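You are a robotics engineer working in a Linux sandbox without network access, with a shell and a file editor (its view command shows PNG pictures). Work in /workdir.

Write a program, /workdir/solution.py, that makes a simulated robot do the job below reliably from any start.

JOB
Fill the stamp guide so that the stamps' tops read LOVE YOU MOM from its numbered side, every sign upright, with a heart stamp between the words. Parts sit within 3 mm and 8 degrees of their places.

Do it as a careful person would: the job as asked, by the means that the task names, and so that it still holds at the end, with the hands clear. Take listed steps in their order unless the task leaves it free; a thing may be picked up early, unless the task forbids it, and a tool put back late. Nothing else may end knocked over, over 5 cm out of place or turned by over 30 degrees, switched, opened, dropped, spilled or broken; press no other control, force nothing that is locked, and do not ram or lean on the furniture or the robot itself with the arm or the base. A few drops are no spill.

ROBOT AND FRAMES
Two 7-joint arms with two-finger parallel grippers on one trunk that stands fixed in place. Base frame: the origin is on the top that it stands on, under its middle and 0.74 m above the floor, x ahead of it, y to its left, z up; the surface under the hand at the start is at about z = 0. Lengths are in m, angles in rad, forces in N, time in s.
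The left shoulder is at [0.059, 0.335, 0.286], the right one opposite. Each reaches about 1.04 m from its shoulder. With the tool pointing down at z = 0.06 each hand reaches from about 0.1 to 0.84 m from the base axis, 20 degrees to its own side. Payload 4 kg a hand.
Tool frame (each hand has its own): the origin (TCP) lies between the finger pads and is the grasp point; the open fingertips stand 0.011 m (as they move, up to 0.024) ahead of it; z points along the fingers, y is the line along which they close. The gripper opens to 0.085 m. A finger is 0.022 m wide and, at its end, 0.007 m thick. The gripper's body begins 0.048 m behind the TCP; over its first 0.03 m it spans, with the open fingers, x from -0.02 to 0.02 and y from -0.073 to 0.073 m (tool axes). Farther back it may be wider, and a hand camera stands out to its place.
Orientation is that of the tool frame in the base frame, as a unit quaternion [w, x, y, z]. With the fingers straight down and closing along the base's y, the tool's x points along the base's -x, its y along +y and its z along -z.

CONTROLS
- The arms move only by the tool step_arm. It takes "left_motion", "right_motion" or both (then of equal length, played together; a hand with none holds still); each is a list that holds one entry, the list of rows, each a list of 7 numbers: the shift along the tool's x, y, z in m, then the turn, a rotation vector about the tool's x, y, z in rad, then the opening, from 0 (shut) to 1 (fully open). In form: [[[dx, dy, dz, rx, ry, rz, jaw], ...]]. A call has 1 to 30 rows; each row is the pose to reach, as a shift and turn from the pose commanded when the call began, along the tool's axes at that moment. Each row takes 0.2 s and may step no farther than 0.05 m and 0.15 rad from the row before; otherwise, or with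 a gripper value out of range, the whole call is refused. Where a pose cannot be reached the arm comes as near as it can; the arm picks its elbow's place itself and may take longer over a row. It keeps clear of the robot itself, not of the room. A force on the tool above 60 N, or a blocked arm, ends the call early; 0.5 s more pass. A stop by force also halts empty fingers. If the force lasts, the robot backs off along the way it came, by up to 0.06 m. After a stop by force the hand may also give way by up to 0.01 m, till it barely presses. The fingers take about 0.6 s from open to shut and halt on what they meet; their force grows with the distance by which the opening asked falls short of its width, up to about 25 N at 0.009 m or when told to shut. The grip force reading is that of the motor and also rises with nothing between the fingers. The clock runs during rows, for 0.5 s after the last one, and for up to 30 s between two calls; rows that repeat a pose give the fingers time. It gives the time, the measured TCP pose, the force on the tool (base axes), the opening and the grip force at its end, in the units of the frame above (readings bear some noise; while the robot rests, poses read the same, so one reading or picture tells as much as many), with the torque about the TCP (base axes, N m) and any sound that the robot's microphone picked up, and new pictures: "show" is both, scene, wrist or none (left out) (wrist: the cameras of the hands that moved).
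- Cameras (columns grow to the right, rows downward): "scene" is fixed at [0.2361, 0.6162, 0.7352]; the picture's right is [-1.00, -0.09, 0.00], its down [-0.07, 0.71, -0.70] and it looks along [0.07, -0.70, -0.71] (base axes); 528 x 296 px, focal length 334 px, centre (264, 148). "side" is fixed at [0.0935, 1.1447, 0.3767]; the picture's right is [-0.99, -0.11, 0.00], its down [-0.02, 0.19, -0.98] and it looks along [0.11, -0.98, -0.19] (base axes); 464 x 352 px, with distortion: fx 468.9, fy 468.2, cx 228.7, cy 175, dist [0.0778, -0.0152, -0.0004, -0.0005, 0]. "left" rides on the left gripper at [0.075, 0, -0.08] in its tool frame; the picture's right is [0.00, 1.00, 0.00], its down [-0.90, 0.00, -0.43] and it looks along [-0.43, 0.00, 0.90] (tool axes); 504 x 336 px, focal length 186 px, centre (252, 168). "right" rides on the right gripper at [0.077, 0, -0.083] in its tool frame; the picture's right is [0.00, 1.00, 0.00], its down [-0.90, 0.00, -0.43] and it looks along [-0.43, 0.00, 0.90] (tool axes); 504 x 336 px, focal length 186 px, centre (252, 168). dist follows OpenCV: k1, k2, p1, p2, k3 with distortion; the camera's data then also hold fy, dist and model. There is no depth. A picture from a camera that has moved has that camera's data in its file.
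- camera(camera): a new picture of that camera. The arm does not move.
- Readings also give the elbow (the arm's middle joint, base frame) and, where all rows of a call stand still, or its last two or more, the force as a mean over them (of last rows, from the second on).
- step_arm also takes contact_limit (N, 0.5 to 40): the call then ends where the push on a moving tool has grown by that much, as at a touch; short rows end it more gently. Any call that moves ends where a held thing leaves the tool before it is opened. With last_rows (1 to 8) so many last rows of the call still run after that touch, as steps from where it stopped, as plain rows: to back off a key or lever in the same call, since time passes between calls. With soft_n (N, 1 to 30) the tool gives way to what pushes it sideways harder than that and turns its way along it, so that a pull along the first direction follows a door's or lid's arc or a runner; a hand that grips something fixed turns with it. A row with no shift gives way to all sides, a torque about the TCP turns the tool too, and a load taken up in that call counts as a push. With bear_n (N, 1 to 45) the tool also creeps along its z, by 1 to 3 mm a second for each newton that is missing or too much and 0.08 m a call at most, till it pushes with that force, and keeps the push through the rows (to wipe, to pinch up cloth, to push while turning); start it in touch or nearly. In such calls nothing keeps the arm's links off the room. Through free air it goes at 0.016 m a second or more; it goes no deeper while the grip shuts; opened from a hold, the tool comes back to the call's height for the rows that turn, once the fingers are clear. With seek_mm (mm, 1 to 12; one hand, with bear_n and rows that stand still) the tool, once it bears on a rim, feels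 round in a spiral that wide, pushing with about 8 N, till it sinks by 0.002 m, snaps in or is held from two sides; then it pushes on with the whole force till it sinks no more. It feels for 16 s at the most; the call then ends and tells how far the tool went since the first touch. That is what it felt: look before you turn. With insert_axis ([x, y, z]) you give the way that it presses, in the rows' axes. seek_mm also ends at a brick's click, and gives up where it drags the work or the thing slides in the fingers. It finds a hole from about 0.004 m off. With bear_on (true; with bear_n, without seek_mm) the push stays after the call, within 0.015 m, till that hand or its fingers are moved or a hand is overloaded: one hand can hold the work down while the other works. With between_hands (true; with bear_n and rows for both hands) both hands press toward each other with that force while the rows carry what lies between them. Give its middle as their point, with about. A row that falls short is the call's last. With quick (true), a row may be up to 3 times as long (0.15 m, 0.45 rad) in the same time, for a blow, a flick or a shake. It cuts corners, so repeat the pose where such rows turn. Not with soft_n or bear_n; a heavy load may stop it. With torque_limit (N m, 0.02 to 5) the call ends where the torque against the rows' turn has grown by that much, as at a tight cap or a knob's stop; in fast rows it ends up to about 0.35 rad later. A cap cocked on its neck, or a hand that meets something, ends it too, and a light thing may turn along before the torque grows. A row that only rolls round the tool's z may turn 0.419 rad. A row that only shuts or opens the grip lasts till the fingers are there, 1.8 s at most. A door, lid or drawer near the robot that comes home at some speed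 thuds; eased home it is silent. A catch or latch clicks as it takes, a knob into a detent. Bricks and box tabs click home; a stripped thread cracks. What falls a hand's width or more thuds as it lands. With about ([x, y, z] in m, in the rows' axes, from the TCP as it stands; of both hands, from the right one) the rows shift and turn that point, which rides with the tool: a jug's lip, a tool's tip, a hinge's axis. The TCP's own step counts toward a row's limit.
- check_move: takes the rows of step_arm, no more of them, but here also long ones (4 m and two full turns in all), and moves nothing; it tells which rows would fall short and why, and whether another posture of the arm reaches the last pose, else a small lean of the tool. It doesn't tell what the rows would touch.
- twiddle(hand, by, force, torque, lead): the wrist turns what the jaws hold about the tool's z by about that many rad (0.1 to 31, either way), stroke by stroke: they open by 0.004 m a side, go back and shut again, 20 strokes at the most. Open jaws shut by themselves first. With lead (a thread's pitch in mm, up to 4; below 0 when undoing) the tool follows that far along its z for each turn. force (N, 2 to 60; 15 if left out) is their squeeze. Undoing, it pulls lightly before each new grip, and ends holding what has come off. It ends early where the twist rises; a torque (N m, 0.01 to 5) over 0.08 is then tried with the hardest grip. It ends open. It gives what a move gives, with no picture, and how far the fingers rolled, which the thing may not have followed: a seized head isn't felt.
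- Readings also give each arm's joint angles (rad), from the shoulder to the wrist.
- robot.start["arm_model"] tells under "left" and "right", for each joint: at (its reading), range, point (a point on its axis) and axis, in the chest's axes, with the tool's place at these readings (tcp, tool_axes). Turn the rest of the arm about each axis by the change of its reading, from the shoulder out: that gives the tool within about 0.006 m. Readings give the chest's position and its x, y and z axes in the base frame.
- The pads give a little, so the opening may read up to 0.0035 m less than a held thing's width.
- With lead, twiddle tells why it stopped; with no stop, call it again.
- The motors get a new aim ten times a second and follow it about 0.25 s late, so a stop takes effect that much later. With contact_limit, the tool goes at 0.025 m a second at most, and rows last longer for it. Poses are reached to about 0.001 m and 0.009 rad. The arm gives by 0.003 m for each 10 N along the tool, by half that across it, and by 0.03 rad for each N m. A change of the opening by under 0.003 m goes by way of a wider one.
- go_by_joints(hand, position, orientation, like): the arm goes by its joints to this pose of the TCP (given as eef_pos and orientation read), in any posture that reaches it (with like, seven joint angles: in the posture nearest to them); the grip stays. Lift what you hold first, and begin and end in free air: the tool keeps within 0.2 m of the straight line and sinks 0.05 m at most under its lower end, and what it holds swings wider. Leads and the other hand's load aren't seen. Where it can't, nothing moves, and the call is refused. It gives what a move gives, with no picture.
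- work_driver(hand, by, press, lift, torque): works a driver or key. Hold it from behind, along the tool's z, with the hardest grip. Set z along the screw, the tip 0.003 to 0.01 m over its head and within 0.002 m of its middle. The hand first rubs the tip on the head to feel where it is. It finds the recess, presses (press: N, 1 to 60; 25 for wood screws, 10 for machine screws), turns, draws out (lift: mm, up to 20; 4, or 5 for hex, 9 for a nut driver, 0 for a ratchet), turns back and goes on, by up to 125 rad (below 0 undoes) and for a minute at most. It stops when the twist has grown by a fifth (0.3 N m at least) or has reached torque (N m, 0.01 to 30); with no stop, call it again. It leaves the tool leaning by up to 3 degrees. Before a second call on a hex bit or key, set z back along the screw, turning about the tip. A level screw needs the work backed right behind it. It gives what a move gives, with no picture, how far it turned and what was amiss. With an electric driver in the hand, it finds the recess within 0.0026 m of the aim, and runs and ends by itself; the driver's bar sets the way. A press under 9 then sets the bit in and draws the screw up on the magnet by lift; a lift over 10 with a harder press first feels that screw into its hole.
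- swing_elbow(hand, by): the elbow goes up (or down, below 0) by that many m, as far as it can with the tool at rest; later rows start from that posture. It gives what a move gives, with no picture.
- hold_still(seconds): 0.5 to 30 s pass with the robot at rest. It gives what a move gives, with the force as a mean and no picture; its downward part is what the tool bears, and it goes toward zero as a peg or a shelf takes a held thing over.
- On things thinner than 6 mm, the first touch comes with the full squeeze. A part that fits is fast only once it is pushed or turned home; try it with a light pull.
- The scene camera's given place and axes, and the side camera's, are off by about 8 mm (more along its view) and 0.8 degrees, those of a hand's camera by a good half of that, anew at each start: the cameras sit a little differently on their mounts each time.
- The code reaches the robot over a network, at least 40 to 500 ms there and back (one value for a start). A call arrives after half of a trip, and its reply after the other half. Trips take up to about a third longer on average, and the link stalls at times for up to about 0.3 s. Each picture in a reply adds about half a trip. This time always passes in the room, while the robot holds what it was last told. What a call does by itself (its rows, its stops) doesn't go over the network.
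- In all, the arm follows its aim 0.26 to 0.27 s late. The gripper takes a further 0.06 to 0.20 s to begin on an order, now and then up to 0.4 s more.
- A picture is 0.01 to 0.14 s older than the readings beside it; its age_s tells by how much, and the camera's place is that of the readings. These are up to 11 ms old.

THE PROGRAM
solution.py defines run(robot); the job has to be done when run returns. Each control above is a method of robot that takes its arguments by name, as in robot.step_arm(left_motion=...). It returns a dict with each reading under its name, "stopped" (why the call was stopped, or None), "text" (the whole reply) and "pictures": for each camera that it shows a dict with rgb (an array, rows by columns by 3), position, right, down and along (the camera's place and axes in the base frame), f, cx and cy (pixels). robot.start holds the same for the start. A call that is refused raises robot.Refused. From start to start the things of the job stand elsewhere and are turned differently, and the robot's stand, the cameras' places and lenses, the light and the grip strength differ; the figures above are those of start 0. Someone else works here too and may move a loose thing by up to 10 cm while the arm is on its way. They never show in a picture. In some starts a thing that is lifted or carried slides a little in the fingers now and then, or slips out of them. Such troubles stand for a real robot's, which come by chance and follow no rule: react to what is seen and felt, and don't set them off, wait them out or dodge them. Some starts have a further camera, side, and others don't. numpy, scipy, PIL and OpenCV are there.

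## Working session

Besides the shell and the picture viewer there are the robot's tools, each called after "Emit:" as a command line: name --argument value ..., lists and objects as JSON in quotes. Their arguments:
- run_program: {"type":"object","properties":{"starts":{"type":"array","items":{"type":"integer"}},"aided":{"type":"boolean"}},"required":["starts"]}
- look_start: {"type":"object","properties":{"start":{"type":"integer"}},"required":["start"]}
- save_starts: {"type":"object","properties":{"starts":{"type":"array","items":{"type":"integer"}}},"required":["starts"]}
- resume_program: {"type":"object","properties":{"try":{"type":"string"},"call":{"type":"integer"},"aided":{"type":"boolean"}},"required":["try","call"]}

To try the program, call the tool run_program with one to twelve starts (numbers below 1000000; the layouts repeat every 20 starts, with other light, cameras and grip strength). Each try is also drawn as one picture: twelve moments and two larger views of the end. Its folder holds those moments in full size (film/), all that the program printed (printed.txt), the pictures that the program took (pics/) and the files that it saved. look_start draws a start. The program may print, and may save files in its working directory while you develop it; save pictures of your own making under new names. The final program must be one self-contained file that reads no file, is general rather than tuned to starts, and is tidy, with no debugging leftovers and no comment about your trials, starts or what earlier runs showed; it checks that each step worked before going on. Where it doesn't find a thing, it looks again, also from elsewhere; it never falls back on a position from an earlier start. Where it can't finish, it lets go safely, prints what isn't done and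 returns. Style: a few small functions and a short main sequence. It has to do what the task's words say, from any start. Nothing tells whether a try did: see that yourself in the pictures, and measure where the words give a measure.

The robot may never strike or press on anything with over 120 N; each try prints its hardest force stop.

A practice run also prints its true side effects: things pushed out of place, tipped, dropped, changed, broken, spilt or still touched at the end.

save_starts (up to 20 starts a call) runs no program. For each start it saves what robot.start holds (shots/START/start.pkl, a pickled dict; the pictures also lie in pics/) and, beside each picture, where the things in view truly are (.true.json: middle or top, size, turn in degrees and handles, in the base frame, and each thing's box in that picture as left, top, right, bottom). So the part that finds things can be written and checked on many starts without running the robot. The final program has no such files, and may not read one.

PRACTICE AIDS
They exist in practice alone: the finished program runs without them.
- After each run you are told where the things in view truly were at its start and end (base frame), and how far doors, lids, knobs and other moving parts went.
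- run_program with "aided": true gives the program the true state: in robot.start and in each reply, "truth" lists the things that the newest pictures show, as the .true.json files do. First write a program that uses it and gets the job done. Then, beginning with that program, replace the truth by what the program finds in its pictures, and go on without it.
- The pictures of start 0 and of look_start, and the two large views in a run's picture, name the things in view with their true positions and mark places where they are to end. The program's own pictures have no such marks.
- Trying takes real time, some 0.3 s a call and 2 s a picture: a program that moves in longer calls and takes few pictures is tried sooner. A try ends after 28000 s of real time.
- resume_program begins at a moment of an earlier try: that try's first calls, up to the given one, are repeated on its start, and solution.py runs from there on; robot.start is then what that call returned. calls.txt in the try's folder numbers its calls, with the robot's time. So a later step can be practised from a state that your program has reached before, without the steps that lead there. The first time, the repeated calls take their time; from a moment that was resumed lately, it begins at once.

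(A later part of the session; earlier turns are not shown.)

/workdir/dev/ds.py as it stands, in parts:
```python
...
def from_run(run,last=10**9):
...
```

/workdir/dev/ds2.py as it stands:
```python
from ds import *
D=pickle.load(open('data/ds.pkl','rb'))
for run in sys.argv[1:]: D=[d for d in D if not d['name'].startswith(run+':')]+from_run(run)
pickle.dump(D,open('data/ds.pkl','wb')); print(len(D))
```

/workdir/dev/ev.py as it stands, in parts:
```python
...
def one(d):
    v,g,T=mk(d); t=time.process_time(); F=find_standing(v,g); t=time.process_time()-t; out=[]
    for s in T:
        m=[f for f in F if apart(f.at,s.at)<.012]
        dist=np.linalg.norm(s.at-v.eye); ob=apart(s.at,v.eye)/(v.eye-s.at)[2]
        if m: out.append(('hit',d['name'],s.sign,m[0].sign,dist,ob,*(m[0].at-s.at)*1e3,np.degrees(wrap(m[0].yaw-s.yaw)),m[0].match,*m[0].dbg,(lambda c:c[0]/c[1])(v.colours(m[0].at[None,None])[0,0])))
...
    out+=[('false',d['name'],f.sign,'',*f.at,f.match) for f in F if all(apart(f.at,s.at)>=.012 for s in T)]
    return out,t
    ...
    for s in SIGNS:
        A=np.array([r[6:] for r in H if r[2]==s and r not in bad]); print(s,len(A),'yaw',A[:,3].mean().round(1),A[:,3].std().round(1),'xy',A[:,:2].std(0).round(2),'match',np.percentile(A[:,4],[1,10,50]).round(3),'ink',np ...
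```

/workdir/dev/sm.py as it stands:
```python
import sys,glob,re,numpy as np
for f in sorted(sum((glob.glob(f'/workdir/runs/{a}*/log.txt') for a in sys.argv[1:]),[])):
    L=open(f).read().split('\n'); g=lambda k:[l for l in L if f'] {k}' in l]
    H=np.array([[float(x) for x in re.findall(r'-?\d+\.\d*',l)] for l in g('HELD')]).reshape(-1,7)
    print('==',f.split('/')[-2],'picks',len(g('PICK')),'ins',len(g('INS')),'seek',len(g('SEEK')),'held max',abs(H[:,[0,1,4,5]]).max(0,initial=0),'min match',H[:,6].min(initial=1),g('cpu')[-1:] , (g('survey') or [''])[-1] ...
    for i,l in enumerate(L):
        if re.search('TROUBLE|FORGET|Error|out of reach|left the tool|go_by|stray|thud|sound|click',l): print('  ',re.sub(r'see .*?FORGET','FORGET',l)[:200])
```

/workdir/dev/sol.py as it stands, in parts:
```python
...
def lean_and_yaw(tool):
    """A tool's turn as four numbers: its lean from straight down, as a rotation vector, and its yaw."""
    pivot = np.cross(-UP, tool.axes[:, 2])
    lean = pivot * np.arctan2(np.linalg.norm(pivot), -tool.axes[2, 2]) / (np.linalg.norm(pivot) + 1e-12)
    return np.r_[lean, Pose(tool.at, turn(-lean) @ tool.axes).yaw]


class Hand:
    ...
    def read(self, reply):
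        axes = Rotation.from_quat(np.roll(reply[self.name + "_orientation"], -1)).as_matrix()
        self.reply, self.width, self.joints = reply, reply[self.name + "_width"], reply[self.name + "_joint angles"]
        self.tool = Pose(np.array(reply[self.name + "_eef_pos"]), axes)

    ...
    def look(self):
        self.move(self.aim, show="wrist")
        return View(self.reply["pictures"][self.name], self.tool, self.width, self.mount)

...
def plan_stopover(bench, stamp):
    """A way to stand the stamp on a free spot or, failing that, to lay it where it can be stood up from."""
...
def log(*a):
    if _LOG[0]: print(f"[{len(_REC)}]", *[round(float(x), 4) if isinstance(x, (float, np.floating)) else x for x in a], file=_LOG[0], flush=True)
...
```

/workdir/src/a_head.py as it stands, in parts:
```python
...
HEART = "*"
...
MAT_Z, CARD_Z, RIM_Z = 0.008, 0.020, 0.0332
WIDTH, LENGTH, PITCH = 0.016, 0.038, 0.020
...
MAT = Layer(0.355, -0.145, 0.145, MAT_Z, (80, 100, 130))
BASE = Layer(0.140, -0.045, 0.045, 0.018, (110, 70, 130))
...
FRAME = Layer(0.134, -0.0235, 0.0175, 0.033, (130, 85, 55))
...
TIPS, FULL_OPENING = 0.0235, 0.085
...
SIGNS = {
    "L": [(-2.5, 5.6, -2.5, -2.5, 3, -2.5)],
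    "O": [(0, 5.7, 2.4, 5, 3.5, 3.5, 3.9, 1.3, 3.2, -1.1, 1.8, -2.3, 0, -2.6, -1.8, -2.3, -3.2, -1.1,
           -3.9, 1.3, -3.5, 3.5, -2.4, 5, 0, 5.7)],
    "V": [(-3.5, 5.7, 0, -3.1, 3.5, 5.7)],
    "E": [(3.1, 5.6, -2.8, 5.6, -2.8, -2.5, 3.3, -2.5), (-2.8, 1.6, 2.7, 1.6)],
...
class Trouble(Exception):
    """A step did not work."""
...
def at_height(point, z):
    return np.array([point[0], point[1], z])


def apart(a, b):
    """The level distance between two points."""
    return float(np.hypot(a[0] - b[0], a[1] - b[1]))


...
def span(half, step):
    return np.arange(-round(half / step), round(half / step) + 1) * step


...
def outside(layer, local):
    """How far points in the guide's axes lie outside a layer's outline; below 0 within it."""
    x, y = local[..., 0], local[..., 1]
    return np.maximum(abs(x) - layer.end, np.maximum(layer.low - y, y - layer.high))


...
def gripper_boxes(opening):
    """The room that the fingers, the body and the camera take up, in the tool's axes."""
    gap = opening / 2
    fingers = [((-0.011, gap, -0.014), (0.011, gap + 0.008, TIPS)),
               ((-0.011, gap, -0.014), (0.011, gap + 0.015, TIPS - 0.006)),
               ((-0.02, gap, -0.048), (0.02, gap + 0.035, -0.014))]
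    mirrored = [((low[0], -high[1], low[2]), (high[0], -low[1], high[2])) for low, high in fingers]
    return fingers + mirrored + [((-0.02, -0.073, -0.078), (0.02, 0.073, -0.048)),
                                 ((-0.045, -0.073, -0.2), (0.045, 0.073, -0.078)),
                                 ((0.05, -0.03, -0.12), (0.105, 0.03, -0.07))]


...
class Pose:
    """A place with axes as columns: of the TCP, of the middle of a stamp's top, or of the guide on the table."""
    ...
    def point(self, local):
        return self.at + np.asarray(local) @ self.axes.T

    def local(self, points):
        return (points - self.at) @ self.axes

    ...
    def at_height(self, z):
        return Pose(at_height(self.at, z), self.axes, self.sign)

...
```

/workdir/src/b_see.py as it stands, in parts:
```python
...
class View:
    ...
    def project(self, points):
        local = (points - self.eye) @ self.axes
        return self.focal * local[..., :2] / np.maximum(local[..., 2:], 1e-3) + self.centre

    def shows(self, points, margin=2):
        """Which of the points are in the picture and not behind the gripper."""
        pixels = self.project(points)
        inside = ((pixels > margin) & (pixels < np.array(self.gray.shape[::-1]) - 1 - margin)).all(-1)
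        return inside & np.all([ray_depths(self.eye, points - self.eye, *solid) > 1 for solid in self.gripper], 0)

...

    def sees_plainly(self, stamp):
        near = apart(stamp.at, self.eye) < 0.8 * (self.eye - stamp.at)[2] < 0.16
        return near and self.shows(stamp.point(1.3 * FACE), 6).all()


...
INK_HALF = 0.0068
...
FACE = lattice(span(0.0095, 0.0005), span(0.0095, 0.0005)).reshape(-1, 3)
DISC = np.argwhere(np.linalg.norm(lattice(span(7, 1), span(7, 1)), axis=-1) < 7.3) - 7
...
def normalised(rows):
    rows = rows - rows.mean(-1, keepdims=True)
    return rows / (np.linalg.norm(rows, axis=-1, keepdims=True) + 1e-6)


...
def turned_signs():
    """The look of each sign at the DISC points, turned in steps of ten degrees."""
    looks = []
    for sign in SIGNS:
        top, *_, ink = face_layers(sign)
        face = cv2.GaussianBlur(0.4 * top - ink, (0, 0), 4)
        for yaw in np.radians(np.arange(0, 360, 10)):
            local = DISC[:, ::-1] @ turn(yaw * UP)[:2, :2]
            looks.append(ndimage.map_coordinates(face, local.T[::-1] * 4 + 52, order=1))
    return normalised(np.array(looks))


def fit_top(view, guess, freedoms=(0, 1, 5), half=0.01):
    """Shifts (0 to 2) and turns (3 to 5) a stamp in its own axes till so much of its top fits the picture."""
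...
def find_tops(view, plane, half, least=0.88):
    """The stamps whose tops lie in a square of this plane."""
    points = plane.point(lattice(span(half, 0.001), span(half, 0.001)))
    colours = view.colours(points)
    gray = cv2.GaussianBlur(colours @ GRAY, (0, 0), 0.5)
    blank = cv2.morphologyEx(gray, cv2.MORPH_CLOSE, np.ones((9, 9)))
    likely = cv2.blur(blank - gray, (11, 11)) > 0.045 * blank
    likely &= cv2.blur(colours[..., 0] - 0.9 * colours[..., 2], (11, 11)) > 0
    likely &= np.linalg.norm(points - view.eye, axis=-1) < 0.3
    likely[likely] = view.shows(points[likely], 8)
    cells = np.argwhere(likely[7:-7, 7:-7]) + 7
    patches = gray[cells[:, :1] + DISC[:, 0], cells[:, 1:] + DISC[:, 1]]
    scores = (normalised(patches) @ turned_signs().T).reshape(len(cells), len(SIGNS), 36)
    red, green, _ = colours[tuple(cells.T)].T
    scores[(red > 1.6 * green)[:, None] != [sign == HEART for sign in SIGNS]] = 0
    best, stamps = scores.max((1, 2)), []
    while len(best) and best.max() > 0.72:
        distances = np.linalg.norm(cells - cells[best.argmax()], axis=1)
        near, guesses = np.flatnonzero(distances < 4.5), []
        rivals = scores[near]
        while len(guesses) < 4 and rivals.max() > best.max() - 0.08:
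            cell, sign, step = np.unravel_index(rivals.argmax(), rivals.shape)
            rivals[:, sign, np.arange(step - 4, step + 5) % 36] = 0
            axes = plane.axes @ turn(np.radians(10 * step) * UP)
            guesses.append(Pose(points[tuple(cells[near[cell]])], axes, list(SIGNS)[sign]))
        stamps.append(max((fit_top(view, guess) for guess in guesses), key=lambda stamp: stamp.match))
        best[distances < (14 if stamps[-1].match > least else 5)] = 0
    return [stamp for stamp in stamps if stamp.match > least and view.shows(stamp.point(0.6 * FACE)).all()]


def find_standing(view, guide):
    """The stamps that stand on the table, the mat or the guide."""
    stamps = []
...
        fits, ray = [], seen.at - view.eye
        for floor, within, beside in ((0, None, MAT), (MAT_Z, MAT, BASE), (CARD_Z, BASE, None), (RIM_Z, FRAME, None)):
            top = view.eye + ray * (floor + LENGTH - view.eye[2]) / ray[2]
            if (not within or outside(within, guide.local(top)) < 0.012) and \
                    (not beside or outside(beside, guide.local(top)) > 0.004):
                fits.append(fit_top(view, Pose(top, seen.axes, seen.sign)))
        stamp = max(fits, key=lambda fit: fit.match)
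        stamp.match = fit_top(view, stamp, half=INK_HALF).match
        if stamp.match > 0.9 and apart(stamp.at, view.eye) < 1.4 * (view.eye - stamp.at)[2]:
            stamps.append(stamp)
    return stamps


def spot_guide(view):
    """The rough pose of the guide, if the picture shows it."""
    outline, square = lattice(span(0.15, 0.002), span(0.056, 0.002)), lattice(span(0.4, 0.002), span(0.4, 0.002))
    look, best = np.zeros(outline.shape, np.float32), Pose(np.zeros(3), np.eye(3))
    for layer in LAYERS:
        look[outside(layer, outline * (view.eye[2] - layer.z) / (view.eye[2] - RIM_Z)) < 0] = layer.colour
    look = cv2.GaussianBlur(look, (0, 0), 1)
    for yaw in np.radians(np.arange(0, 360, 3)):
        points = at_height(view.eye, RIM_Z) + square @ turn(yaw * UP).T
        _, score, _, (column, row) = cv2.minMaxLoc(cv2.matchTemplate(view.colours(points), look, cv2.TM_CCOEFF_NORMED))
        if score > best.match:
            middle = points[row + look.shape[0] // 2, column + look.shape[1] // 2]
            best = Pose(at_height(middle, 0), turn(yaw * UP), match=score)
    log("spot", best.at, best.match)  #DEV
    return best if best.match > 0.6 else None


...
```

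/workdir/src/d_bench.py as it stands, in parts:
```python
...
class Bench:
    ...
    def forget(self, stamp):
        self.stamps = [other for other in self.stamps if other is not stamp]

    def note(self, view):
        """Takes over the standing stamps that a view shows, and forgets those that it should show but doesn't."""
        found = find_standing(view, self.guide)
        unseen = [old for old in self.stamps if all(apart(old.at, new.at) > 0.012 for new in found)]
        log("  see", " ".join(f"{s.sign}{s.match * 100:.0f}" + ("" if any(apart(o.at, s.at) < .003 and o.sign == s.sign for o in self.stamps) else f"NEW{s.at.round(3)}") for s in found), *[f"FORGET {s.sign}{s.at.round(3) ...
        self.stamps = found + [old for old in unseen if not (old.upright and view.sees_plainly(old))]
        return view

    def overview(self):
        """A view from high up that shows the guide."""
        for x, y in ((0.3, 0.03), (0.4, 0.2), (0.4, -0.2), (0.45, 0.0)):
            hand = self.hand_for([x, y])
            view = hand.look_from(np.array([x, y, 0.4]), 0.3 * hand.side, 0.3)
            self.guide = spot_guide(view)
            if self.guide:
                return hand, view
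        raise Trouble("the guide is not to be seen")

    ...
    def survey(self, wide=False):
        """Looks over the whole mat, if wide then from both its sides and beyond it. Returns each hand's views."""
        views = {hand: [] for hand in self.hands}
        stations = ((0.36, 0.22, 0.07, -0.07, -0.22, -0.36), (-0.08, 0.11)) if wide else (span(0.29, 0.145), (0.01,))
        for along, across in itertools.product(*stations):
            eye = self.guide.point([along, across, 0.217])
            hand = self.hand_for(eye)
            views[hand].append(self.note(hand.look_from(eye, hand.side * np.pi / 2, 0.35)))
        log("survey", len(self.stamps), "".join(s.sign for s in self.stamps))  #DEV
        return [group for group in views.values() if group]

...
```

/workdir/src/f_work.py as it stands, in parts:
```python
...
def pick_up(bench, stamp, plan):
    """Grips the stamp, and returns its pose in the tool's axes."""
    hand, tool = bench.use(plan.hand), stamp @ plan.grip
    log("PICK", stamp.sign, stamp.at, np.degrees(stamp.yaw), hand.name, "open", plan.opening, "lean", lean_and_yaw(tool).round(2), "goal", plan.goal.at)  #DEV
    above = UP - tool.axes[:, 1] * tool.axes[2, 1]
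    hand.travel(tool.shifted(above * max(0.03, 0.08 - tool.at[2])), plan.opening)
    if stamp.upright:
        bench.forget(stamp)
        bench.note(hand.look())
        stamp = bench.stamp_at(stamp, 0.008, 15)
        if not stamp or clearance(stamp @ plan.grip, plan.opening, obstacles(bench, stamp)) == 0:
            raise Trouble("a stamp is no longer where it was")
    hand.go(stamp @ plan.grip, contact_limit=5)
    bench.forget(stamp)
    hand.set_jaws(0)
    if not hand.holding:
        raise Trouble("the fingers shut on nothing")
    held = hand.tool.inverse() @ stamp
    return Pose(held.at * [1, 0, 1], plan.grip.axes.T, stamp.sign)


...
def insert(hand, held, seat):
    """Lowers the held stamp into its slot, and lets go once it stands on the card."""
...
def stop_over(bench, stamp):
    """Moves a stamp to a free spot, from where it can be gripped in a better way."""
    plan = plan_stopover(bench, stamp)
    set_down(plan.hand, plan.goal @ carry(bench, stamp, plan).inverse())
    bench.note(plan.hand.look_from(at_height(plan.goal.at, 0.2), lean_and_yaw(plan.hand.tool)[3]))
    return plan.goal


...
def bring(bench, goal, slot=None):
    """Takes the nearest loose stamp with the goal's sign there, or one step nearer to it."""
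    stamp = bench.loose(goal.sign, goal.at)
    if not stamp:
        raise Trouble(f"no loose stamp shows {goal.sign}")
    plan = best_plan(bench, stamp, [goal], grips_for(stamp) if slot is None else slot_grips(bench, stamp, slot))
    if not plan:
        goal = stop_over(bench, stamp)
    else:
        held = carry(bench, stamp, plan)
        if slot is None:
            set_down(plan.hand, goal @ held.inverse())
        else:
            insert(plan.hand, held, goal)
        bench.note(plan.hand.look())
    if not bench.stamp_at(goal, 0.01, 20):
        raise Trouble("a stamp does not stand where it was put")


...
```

View /workdir/dev/a.png

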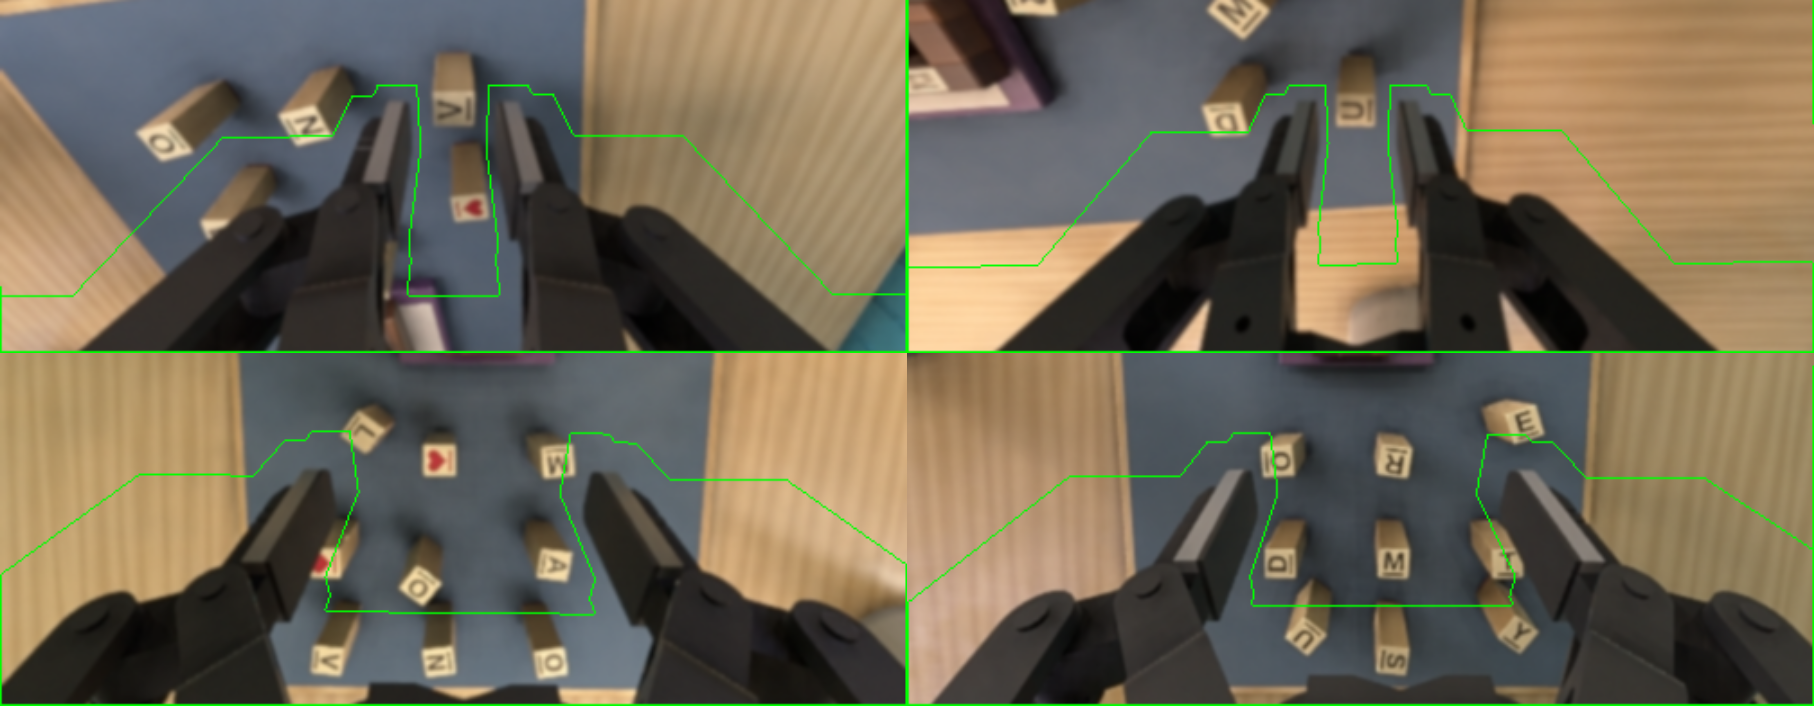

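```bash
cd /workdir && export OMP_NUM_THREADS=1 OPENBLAS_NUM_THREADS=1 && python3 - <<'E'
import sys; sys.path.insert(0,'dev'); from ed import sub
sub('a_head.py','''    gap = opening / 2
    fingers = [((-0.011, gap, -0.014), (0.011, gap + 0.008, TIPS)),
               ((-0.011, gap, -0.014), (0.011, gap + 0.015, TIPS - 0.006)),
               ((-0.02, gap, -0.048), (0.02, gap + 0.035, -0.014))]
''','''    gap, tips = opening / 2, TIPS - 0.012 * (opening / FULL_OPENING) ** 3
    fingers = [((-0.011, gap, tips - 0.038), (0.011, gap + 0.008, tips)),
               ((-0.011, gap, tips - 0.038), (0.011, gap + 0.015, tips - 0.006)),
               ((-0.02, gap, -0.048), (0.02, gap + 0.035, tips - 0.038))]
''')
sub('b_see.py','''    def sees_plainly(self, stamp):
        near = apart(stamp.at, self.eye) < 0.8 * (self.eye - stamp.at)[2] < 0.16
        return near and self.shows(stamp.point(1.3 * FACE), 6).all()
''','''    def makes_out(self, stamp):
        """Whether a standing stamp's sign would be whole and large enough in the picture to be read."""
        pixels_per_mm = np.linalg.norm(self.project(stamp.point(0.001 * np.eye(3)[:2])) - self.project(stamp.at), -2)
        return (pixels_per_mm > 0.8 and apart(stamp.at, self.eye) < 1.3 * (self.eye - stamp.at)[2]
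                and self.shows(stamp.point(0.6 * FACE), 6).all())
''')
sub('b_see.py','''    rows = rows - rows.mean(-1, keepdims=True)
''','''    """Rows of brightness at the DISC points, rid of their mean, their slope and their scale."""
    rows = rows - rows.mean(-1, keepdims=True) - rows @ DISC @ np.linalg.pinv(DISC)
''')
sub('b_see.py','0.4 * top - ink','0.3 * top - ink')
sub('b_see.py','''        near, guesses = np.flatnonzero(distances < 4.5), []
        rivals = scores[near]
        while len(guesses) < 4 and rivals.max() > best.max() - 0.08:
''','''        near, fits = np.flatnonzero(distances < 4.5), []
        rivals = scores[near]
        while len(fits) < 4 and rivals.max() > best.max() - 0.08 and (not fits or fits[0].match > 0.5):
''')
sub('b_see.py','''            guesses.append(Pose(points[tuple(cells[near[cell]])], axes, list(SIGNS)[sign]))
        stamps.append(max((fit_top(view, guess) for guess in guesses), key=lambda stamp: stamp.match))
''','''            fits.append(fit_top(view, Pose(points[tuple(cells[near[cell]])], axes, list(SIGNS)[sign])))
        stamps.append(max(fits, key=lambda fit: fit.match))
''')
s=open('src/b_see.py').read(); a=s.index('def find_standing'); b=s.index('def spot_guide')
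s=s[:a]+'''def confirm(view, guess):
    """The standing stamp as the view shows it near this pose, or None if it isn't there."""
    stamp = fit_top(view, guess)
    stamp.full = stamp.match  #DEV
    whole, stamp.match = stamp.match, fit_top(view, stamp, half=INK_HALF).match
    sure = whole > 0.72 and stamp.match > (0.97 if stamp.sign == HEART else 0.9)
    return stamp if sure and stamp.near(guess, 0.004, 20) else None


def find_standing(view, guide):
    """The stamps that stand on the table, the mat or the guide."""
    stamps = []
    for seen in find_tops(view, Pose(at_height(view.eye, 0.052), np.eye(3)), 0.2, least=0.7):
        fits, ray = [], seen.at - view.eye
        for floor, within, beside in ((0, None, MAT), (MAT_Z, MAT, BASE), (CARD_Z, BASE, None), (RIM_Z, FRAME, None)):
            top = view.eye + ray * (floor + LENGTH - view.eye[2]) / ray[2]
            if (not within or outside(within, guide.local(top)) < 0.012) and \\
                    (not beside or outside(beside, guide.local(top)) > 0.004):
                fits.append(fit_top(view, Pose(top, seen.axes, seen.sign)))
        if fits:
            stamps.append(confirm(view, max(fits, key=lambda fit: fit.match)))
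    return [stamp for stamp in stamps if stamp and view.makes_out(stamp)]


'''+s[b:]; open('src/b_see.py','w').write(s)
s=open('src/d_bench.py').read(); a=s.index('    def note(self'); b=s.index('    def overview')
s=s[:a]+'''    def note(self, view, expected=()):
        """Takes over the standing stamps that a view shows, and forgets those that it should show but doesn't."""
        found = find_standing(view, self.guide)
        log("  see", " ".join(f"{s.sign}{s.match * 100:.0f}" + ("" if any(apart(o.at, s.at) < .003 and o.sign == s.sign for o in self.stamps) else f"NEW{s.at.round(3)}") for s in found))  #DEV
        for old in [*expected, *self.stamps]:
            if all(apart(old.at, new.at) > 0.012 for new in found):
                stamp = confirm(view, old) if old.upright and view.makes_out(old) else old
                if stamp is not old: log("  PRIOR" if stamp else "  FORGET", old.sign, old.at, stamp and stamp.match)  #DEV
                found += [stamp] if stamp else []
        self.stamps = found
        return view

'''+s[b:]; open('src/d_bench.py','w').write(s)
sub('d_bench.py','''        views = {hand: [] for hand in self.hands}
        stations = ((0.36, 0.22, 0.07, -0.07, -0.22, -0.36), (-0.08, 0.11)) if wide else (span(0.29, 0.145), (0.01,))
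''','''        views, stale = {hand: [] for hand in self.hands}, [] if wide else self.stamps
        stations = (span(0.36, 0.12), (-0.08, 0.11)) if wide else (np.linspace(-0.3, 0.3, 6), (0.01,))
''')
sub('d_bench.py','''        log("survey"''','''        self.stamps = [stamp for stamp in self.stamps if stamp not in stale]
        log("survey"''')
sub('f_work.py','''        bench.forget(stamp)
        bench.note(hand.look())
''','''        bench.note(hand.look())
''')
sub('f_work.py','''    plan = plan_stopover(bench, stamp)
''','''    plan = plan_stopover(bench, stamp)
    if stamp.upright and apart(plan.goal.at, stamp.at) < 0.015:
        raise Trouble("there is no room for the fingers at a stamp's goal")
''')
sub('f_work.py','lean_and_yaw(plan.hand.tool)[3]))','lean_and_yaw(plan.hand.tool)[3]), [plan.goal])')
sub('f_work.py','bench.note(plan.hand.look())','bench.note(plan.hand.look(), [goal])')
s=open('dev/ev.py').read().replace("elif v.sees_plainly(s): out.append(('miss',d['name'],s.sign,'',dist,ob,*s.at))","elif v.makes_out(s): out.append(('miss',d['name'],s.sign,'prior ok' if confirm(v,s) else 'NO PRIOR',dist,ob,*s.at))").replace("*m[0].dbg,","m[0].dbg[0],m[0].full,").replace("'haze',np.percentile(A[:,6],[0,100])","'full',np.percentile(A[:,6],[0,2])"); open('dev/ev.py','w').write(s)
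s=open('dev/sm.py').read().replace("'ins',","'prior',len(g('  PRIOR')),'ins',"); open('dev/sm.py','w').write(s)
s=open('dev/ds2.py').read().replace("from_run(run)","from_run(run,320)"); open('dev/ds2.py','w').write(s)
E
python3 dev/build.py dev; python3 dev/ds2.py 009_start5 009_start7 009_start8 009_start9;  time python3 dev/ev.py 2 25 | cut -c1-140
```

```text
649
Still running in the background as job /tmp/bash_jobs.1000/0c1eb24d5ed6 (pid 2969).
```

```bash
cat /tmp/bash_jobs.1000/0c1eb24d5ed6/stdout | tail -60; cat /tmp/bash_jobs.1000/0c1eb24d5ed6/stderr | tail; cat /tmp/bash_jobs.1000/0c1eb24d5ed6/rc
```

```text
649
time 3.838358769935386
bad 8 of 1543
  hit 009_start5:210 U U 0.153 0.032 2.707 -3.328 0.0 2.441 0.993 0.785 0.979 1.087
  hit 009_start5:223 U U 0.153 0.015 2.819 -3.034 -0.0 3.044 0.992 0.809 0.983 1.086
  hit 009_start7:239 O O 0.144 0.609 0.249 -4.327 0.0 0.232 0.975 0.725 0.96 1.135
  hit 009_start7:265 O O 0.146 0.617 0.221 -3.619 0.0 0.962 0.97 0.729 0.942 1.148
  hit 009_start7:278 O O 0.146 0.606 -0.198 -4.222 0.0 1.039 0.978 0.715 0.966 1.147
  hit 009_start7:291 O O 0.145 0.608 0.399 -3.698 0.0 1.283 0.978 0.752 0.955 1.141
  hit 009_start7:304 O O 0.145 0.615 0.059 -4.518 0.0 0.745 0.978 0.698 0.951 1.14
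  hit 009_start7:317 O O 0.145 0.616 0.957 -3.76 0.0 0.137 0.979 0.713 0.959 1.145
miss 10 of 1543
  miss 007_start0:341 T prior ok 0.264 0.886 0.38 -0.258 0.046
  miss 006_start3:53 L NO PRIOR 0.157 0.54 0.35 0.097 0.058
  miss 006_start3:83 S prior ok 0.205 0.191 0.37 -0.313 0.046
  miss 005_start3:20 M prior ok 0.27 1.2 0.292 0.195 0.046
  miss 005_start3:119 S prior ok 0.181 1.189 0.37 -0.313 0.046
  miss cal6right:2 Y prior ok 0.174 0.8 0.43 -0.313 0.046
  miss 009_start7:98 * prior ok 0.206 0.631 0.368 0.33 0.046
  miss 009_start9:21 O prior ok 0.21 0.81 0.26 -0.203 0.046
  miss 009_start9:82 M prior ok 0.174 0.414 0.252 0.165 0.046
  miss 009_start9:280 N prior ok 0.15 0.942 0.32 0.287 0.046
false 0 of 1543
L 101 yaw 0.5 0.8 xy [0.34 0.59] match [0.946 0.975 0.984] ink [0.5  1.01] full [0.75 0.85] red [1.   1.18]
O 286 yaw 0.5 0.7 xy [0.6 0.5] match [0.96  0.978 0.989] ink [0.52 0.99] full [0.84 0.88] red [1.  1.2]
V 86 yaw 0.6 0.8 xy [0.74 0.31] match [0.956 0.974 0.985] ink [0.5  0.89] full [0.85 0.87] red [1.02 1.21]
E 80 yaw 0.4 0.6 xy [0.72 0.53] match [0.952 0.969 0.982] ink [0.55 0.85] full [0.85 0.88] red [1.01 1.19]
Y 66 yaw 0.2 0.5 xy [0.47 0.39] match [0.965 0.978 0.988] ink [0.51 0.88] full [0.89 0.91] red [1.04 1.31]
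U 70 yaw 1.2 1.3 xy [0.71 0.74] match [0.95  0.976 0.987] ink [0.53 0.98] full [0.9  0.91] red [1.   1.19]
M 188 yaw 0.2 0.5 xy [0.42 0.36] match [0.934 0.959 0.974] ink [0.55 0.92] full [0.91 0.92] red [1.03 1.27]
A 78 yaw -0.0 0.2 xy [0.17 0.25] match [0.969 0.977 0.983] ink [0.5  0.81] full [0.92 0.94] red [1.02 1.22]
D 88 yaw 0.8 0.4 xy [0.3  0.24] match [0.963 0.975 0.983] ink [0.51 0.91] full [0.9  0.92] red [1.  1.2]
N 58 yaw 0.1 0.3 xy [0.14 0.16] match [0.966 0.974 0.989] ink [0.56 0.88] full [0.9  0.91] red [1.01 1.22]
R 105 yaw 0.2 0.6 xy [0.29 0.28] match [0.959 0.97  0.981] ink [0.49 0.9 ] full [0.84 0.86] red [1.02 1.23]
S 69 yaw 0.5 0.3 xy [0.26 0.19] match [0.924 0.947 0.98 ] ink [0.42 0.78] full [0.76 0.81] red [1.01 1.21]
T 67 yaw 0.8 0.6 xy [0.22 0.3 ] match [0.948 0.957 0.978] ink [0.53 0.88] full [0.79 0.87] red [1.06 1.3 ]
* 193 yaw 0.3 0.6 xy [0.61 0.38] match [0.991 0.994 0.996] ink [0.53 0.72] full [0.94 0.95] red [2.26 4.56]

real	11m1.525s
user	20m49.024s
sys	0m2.314s
0
```

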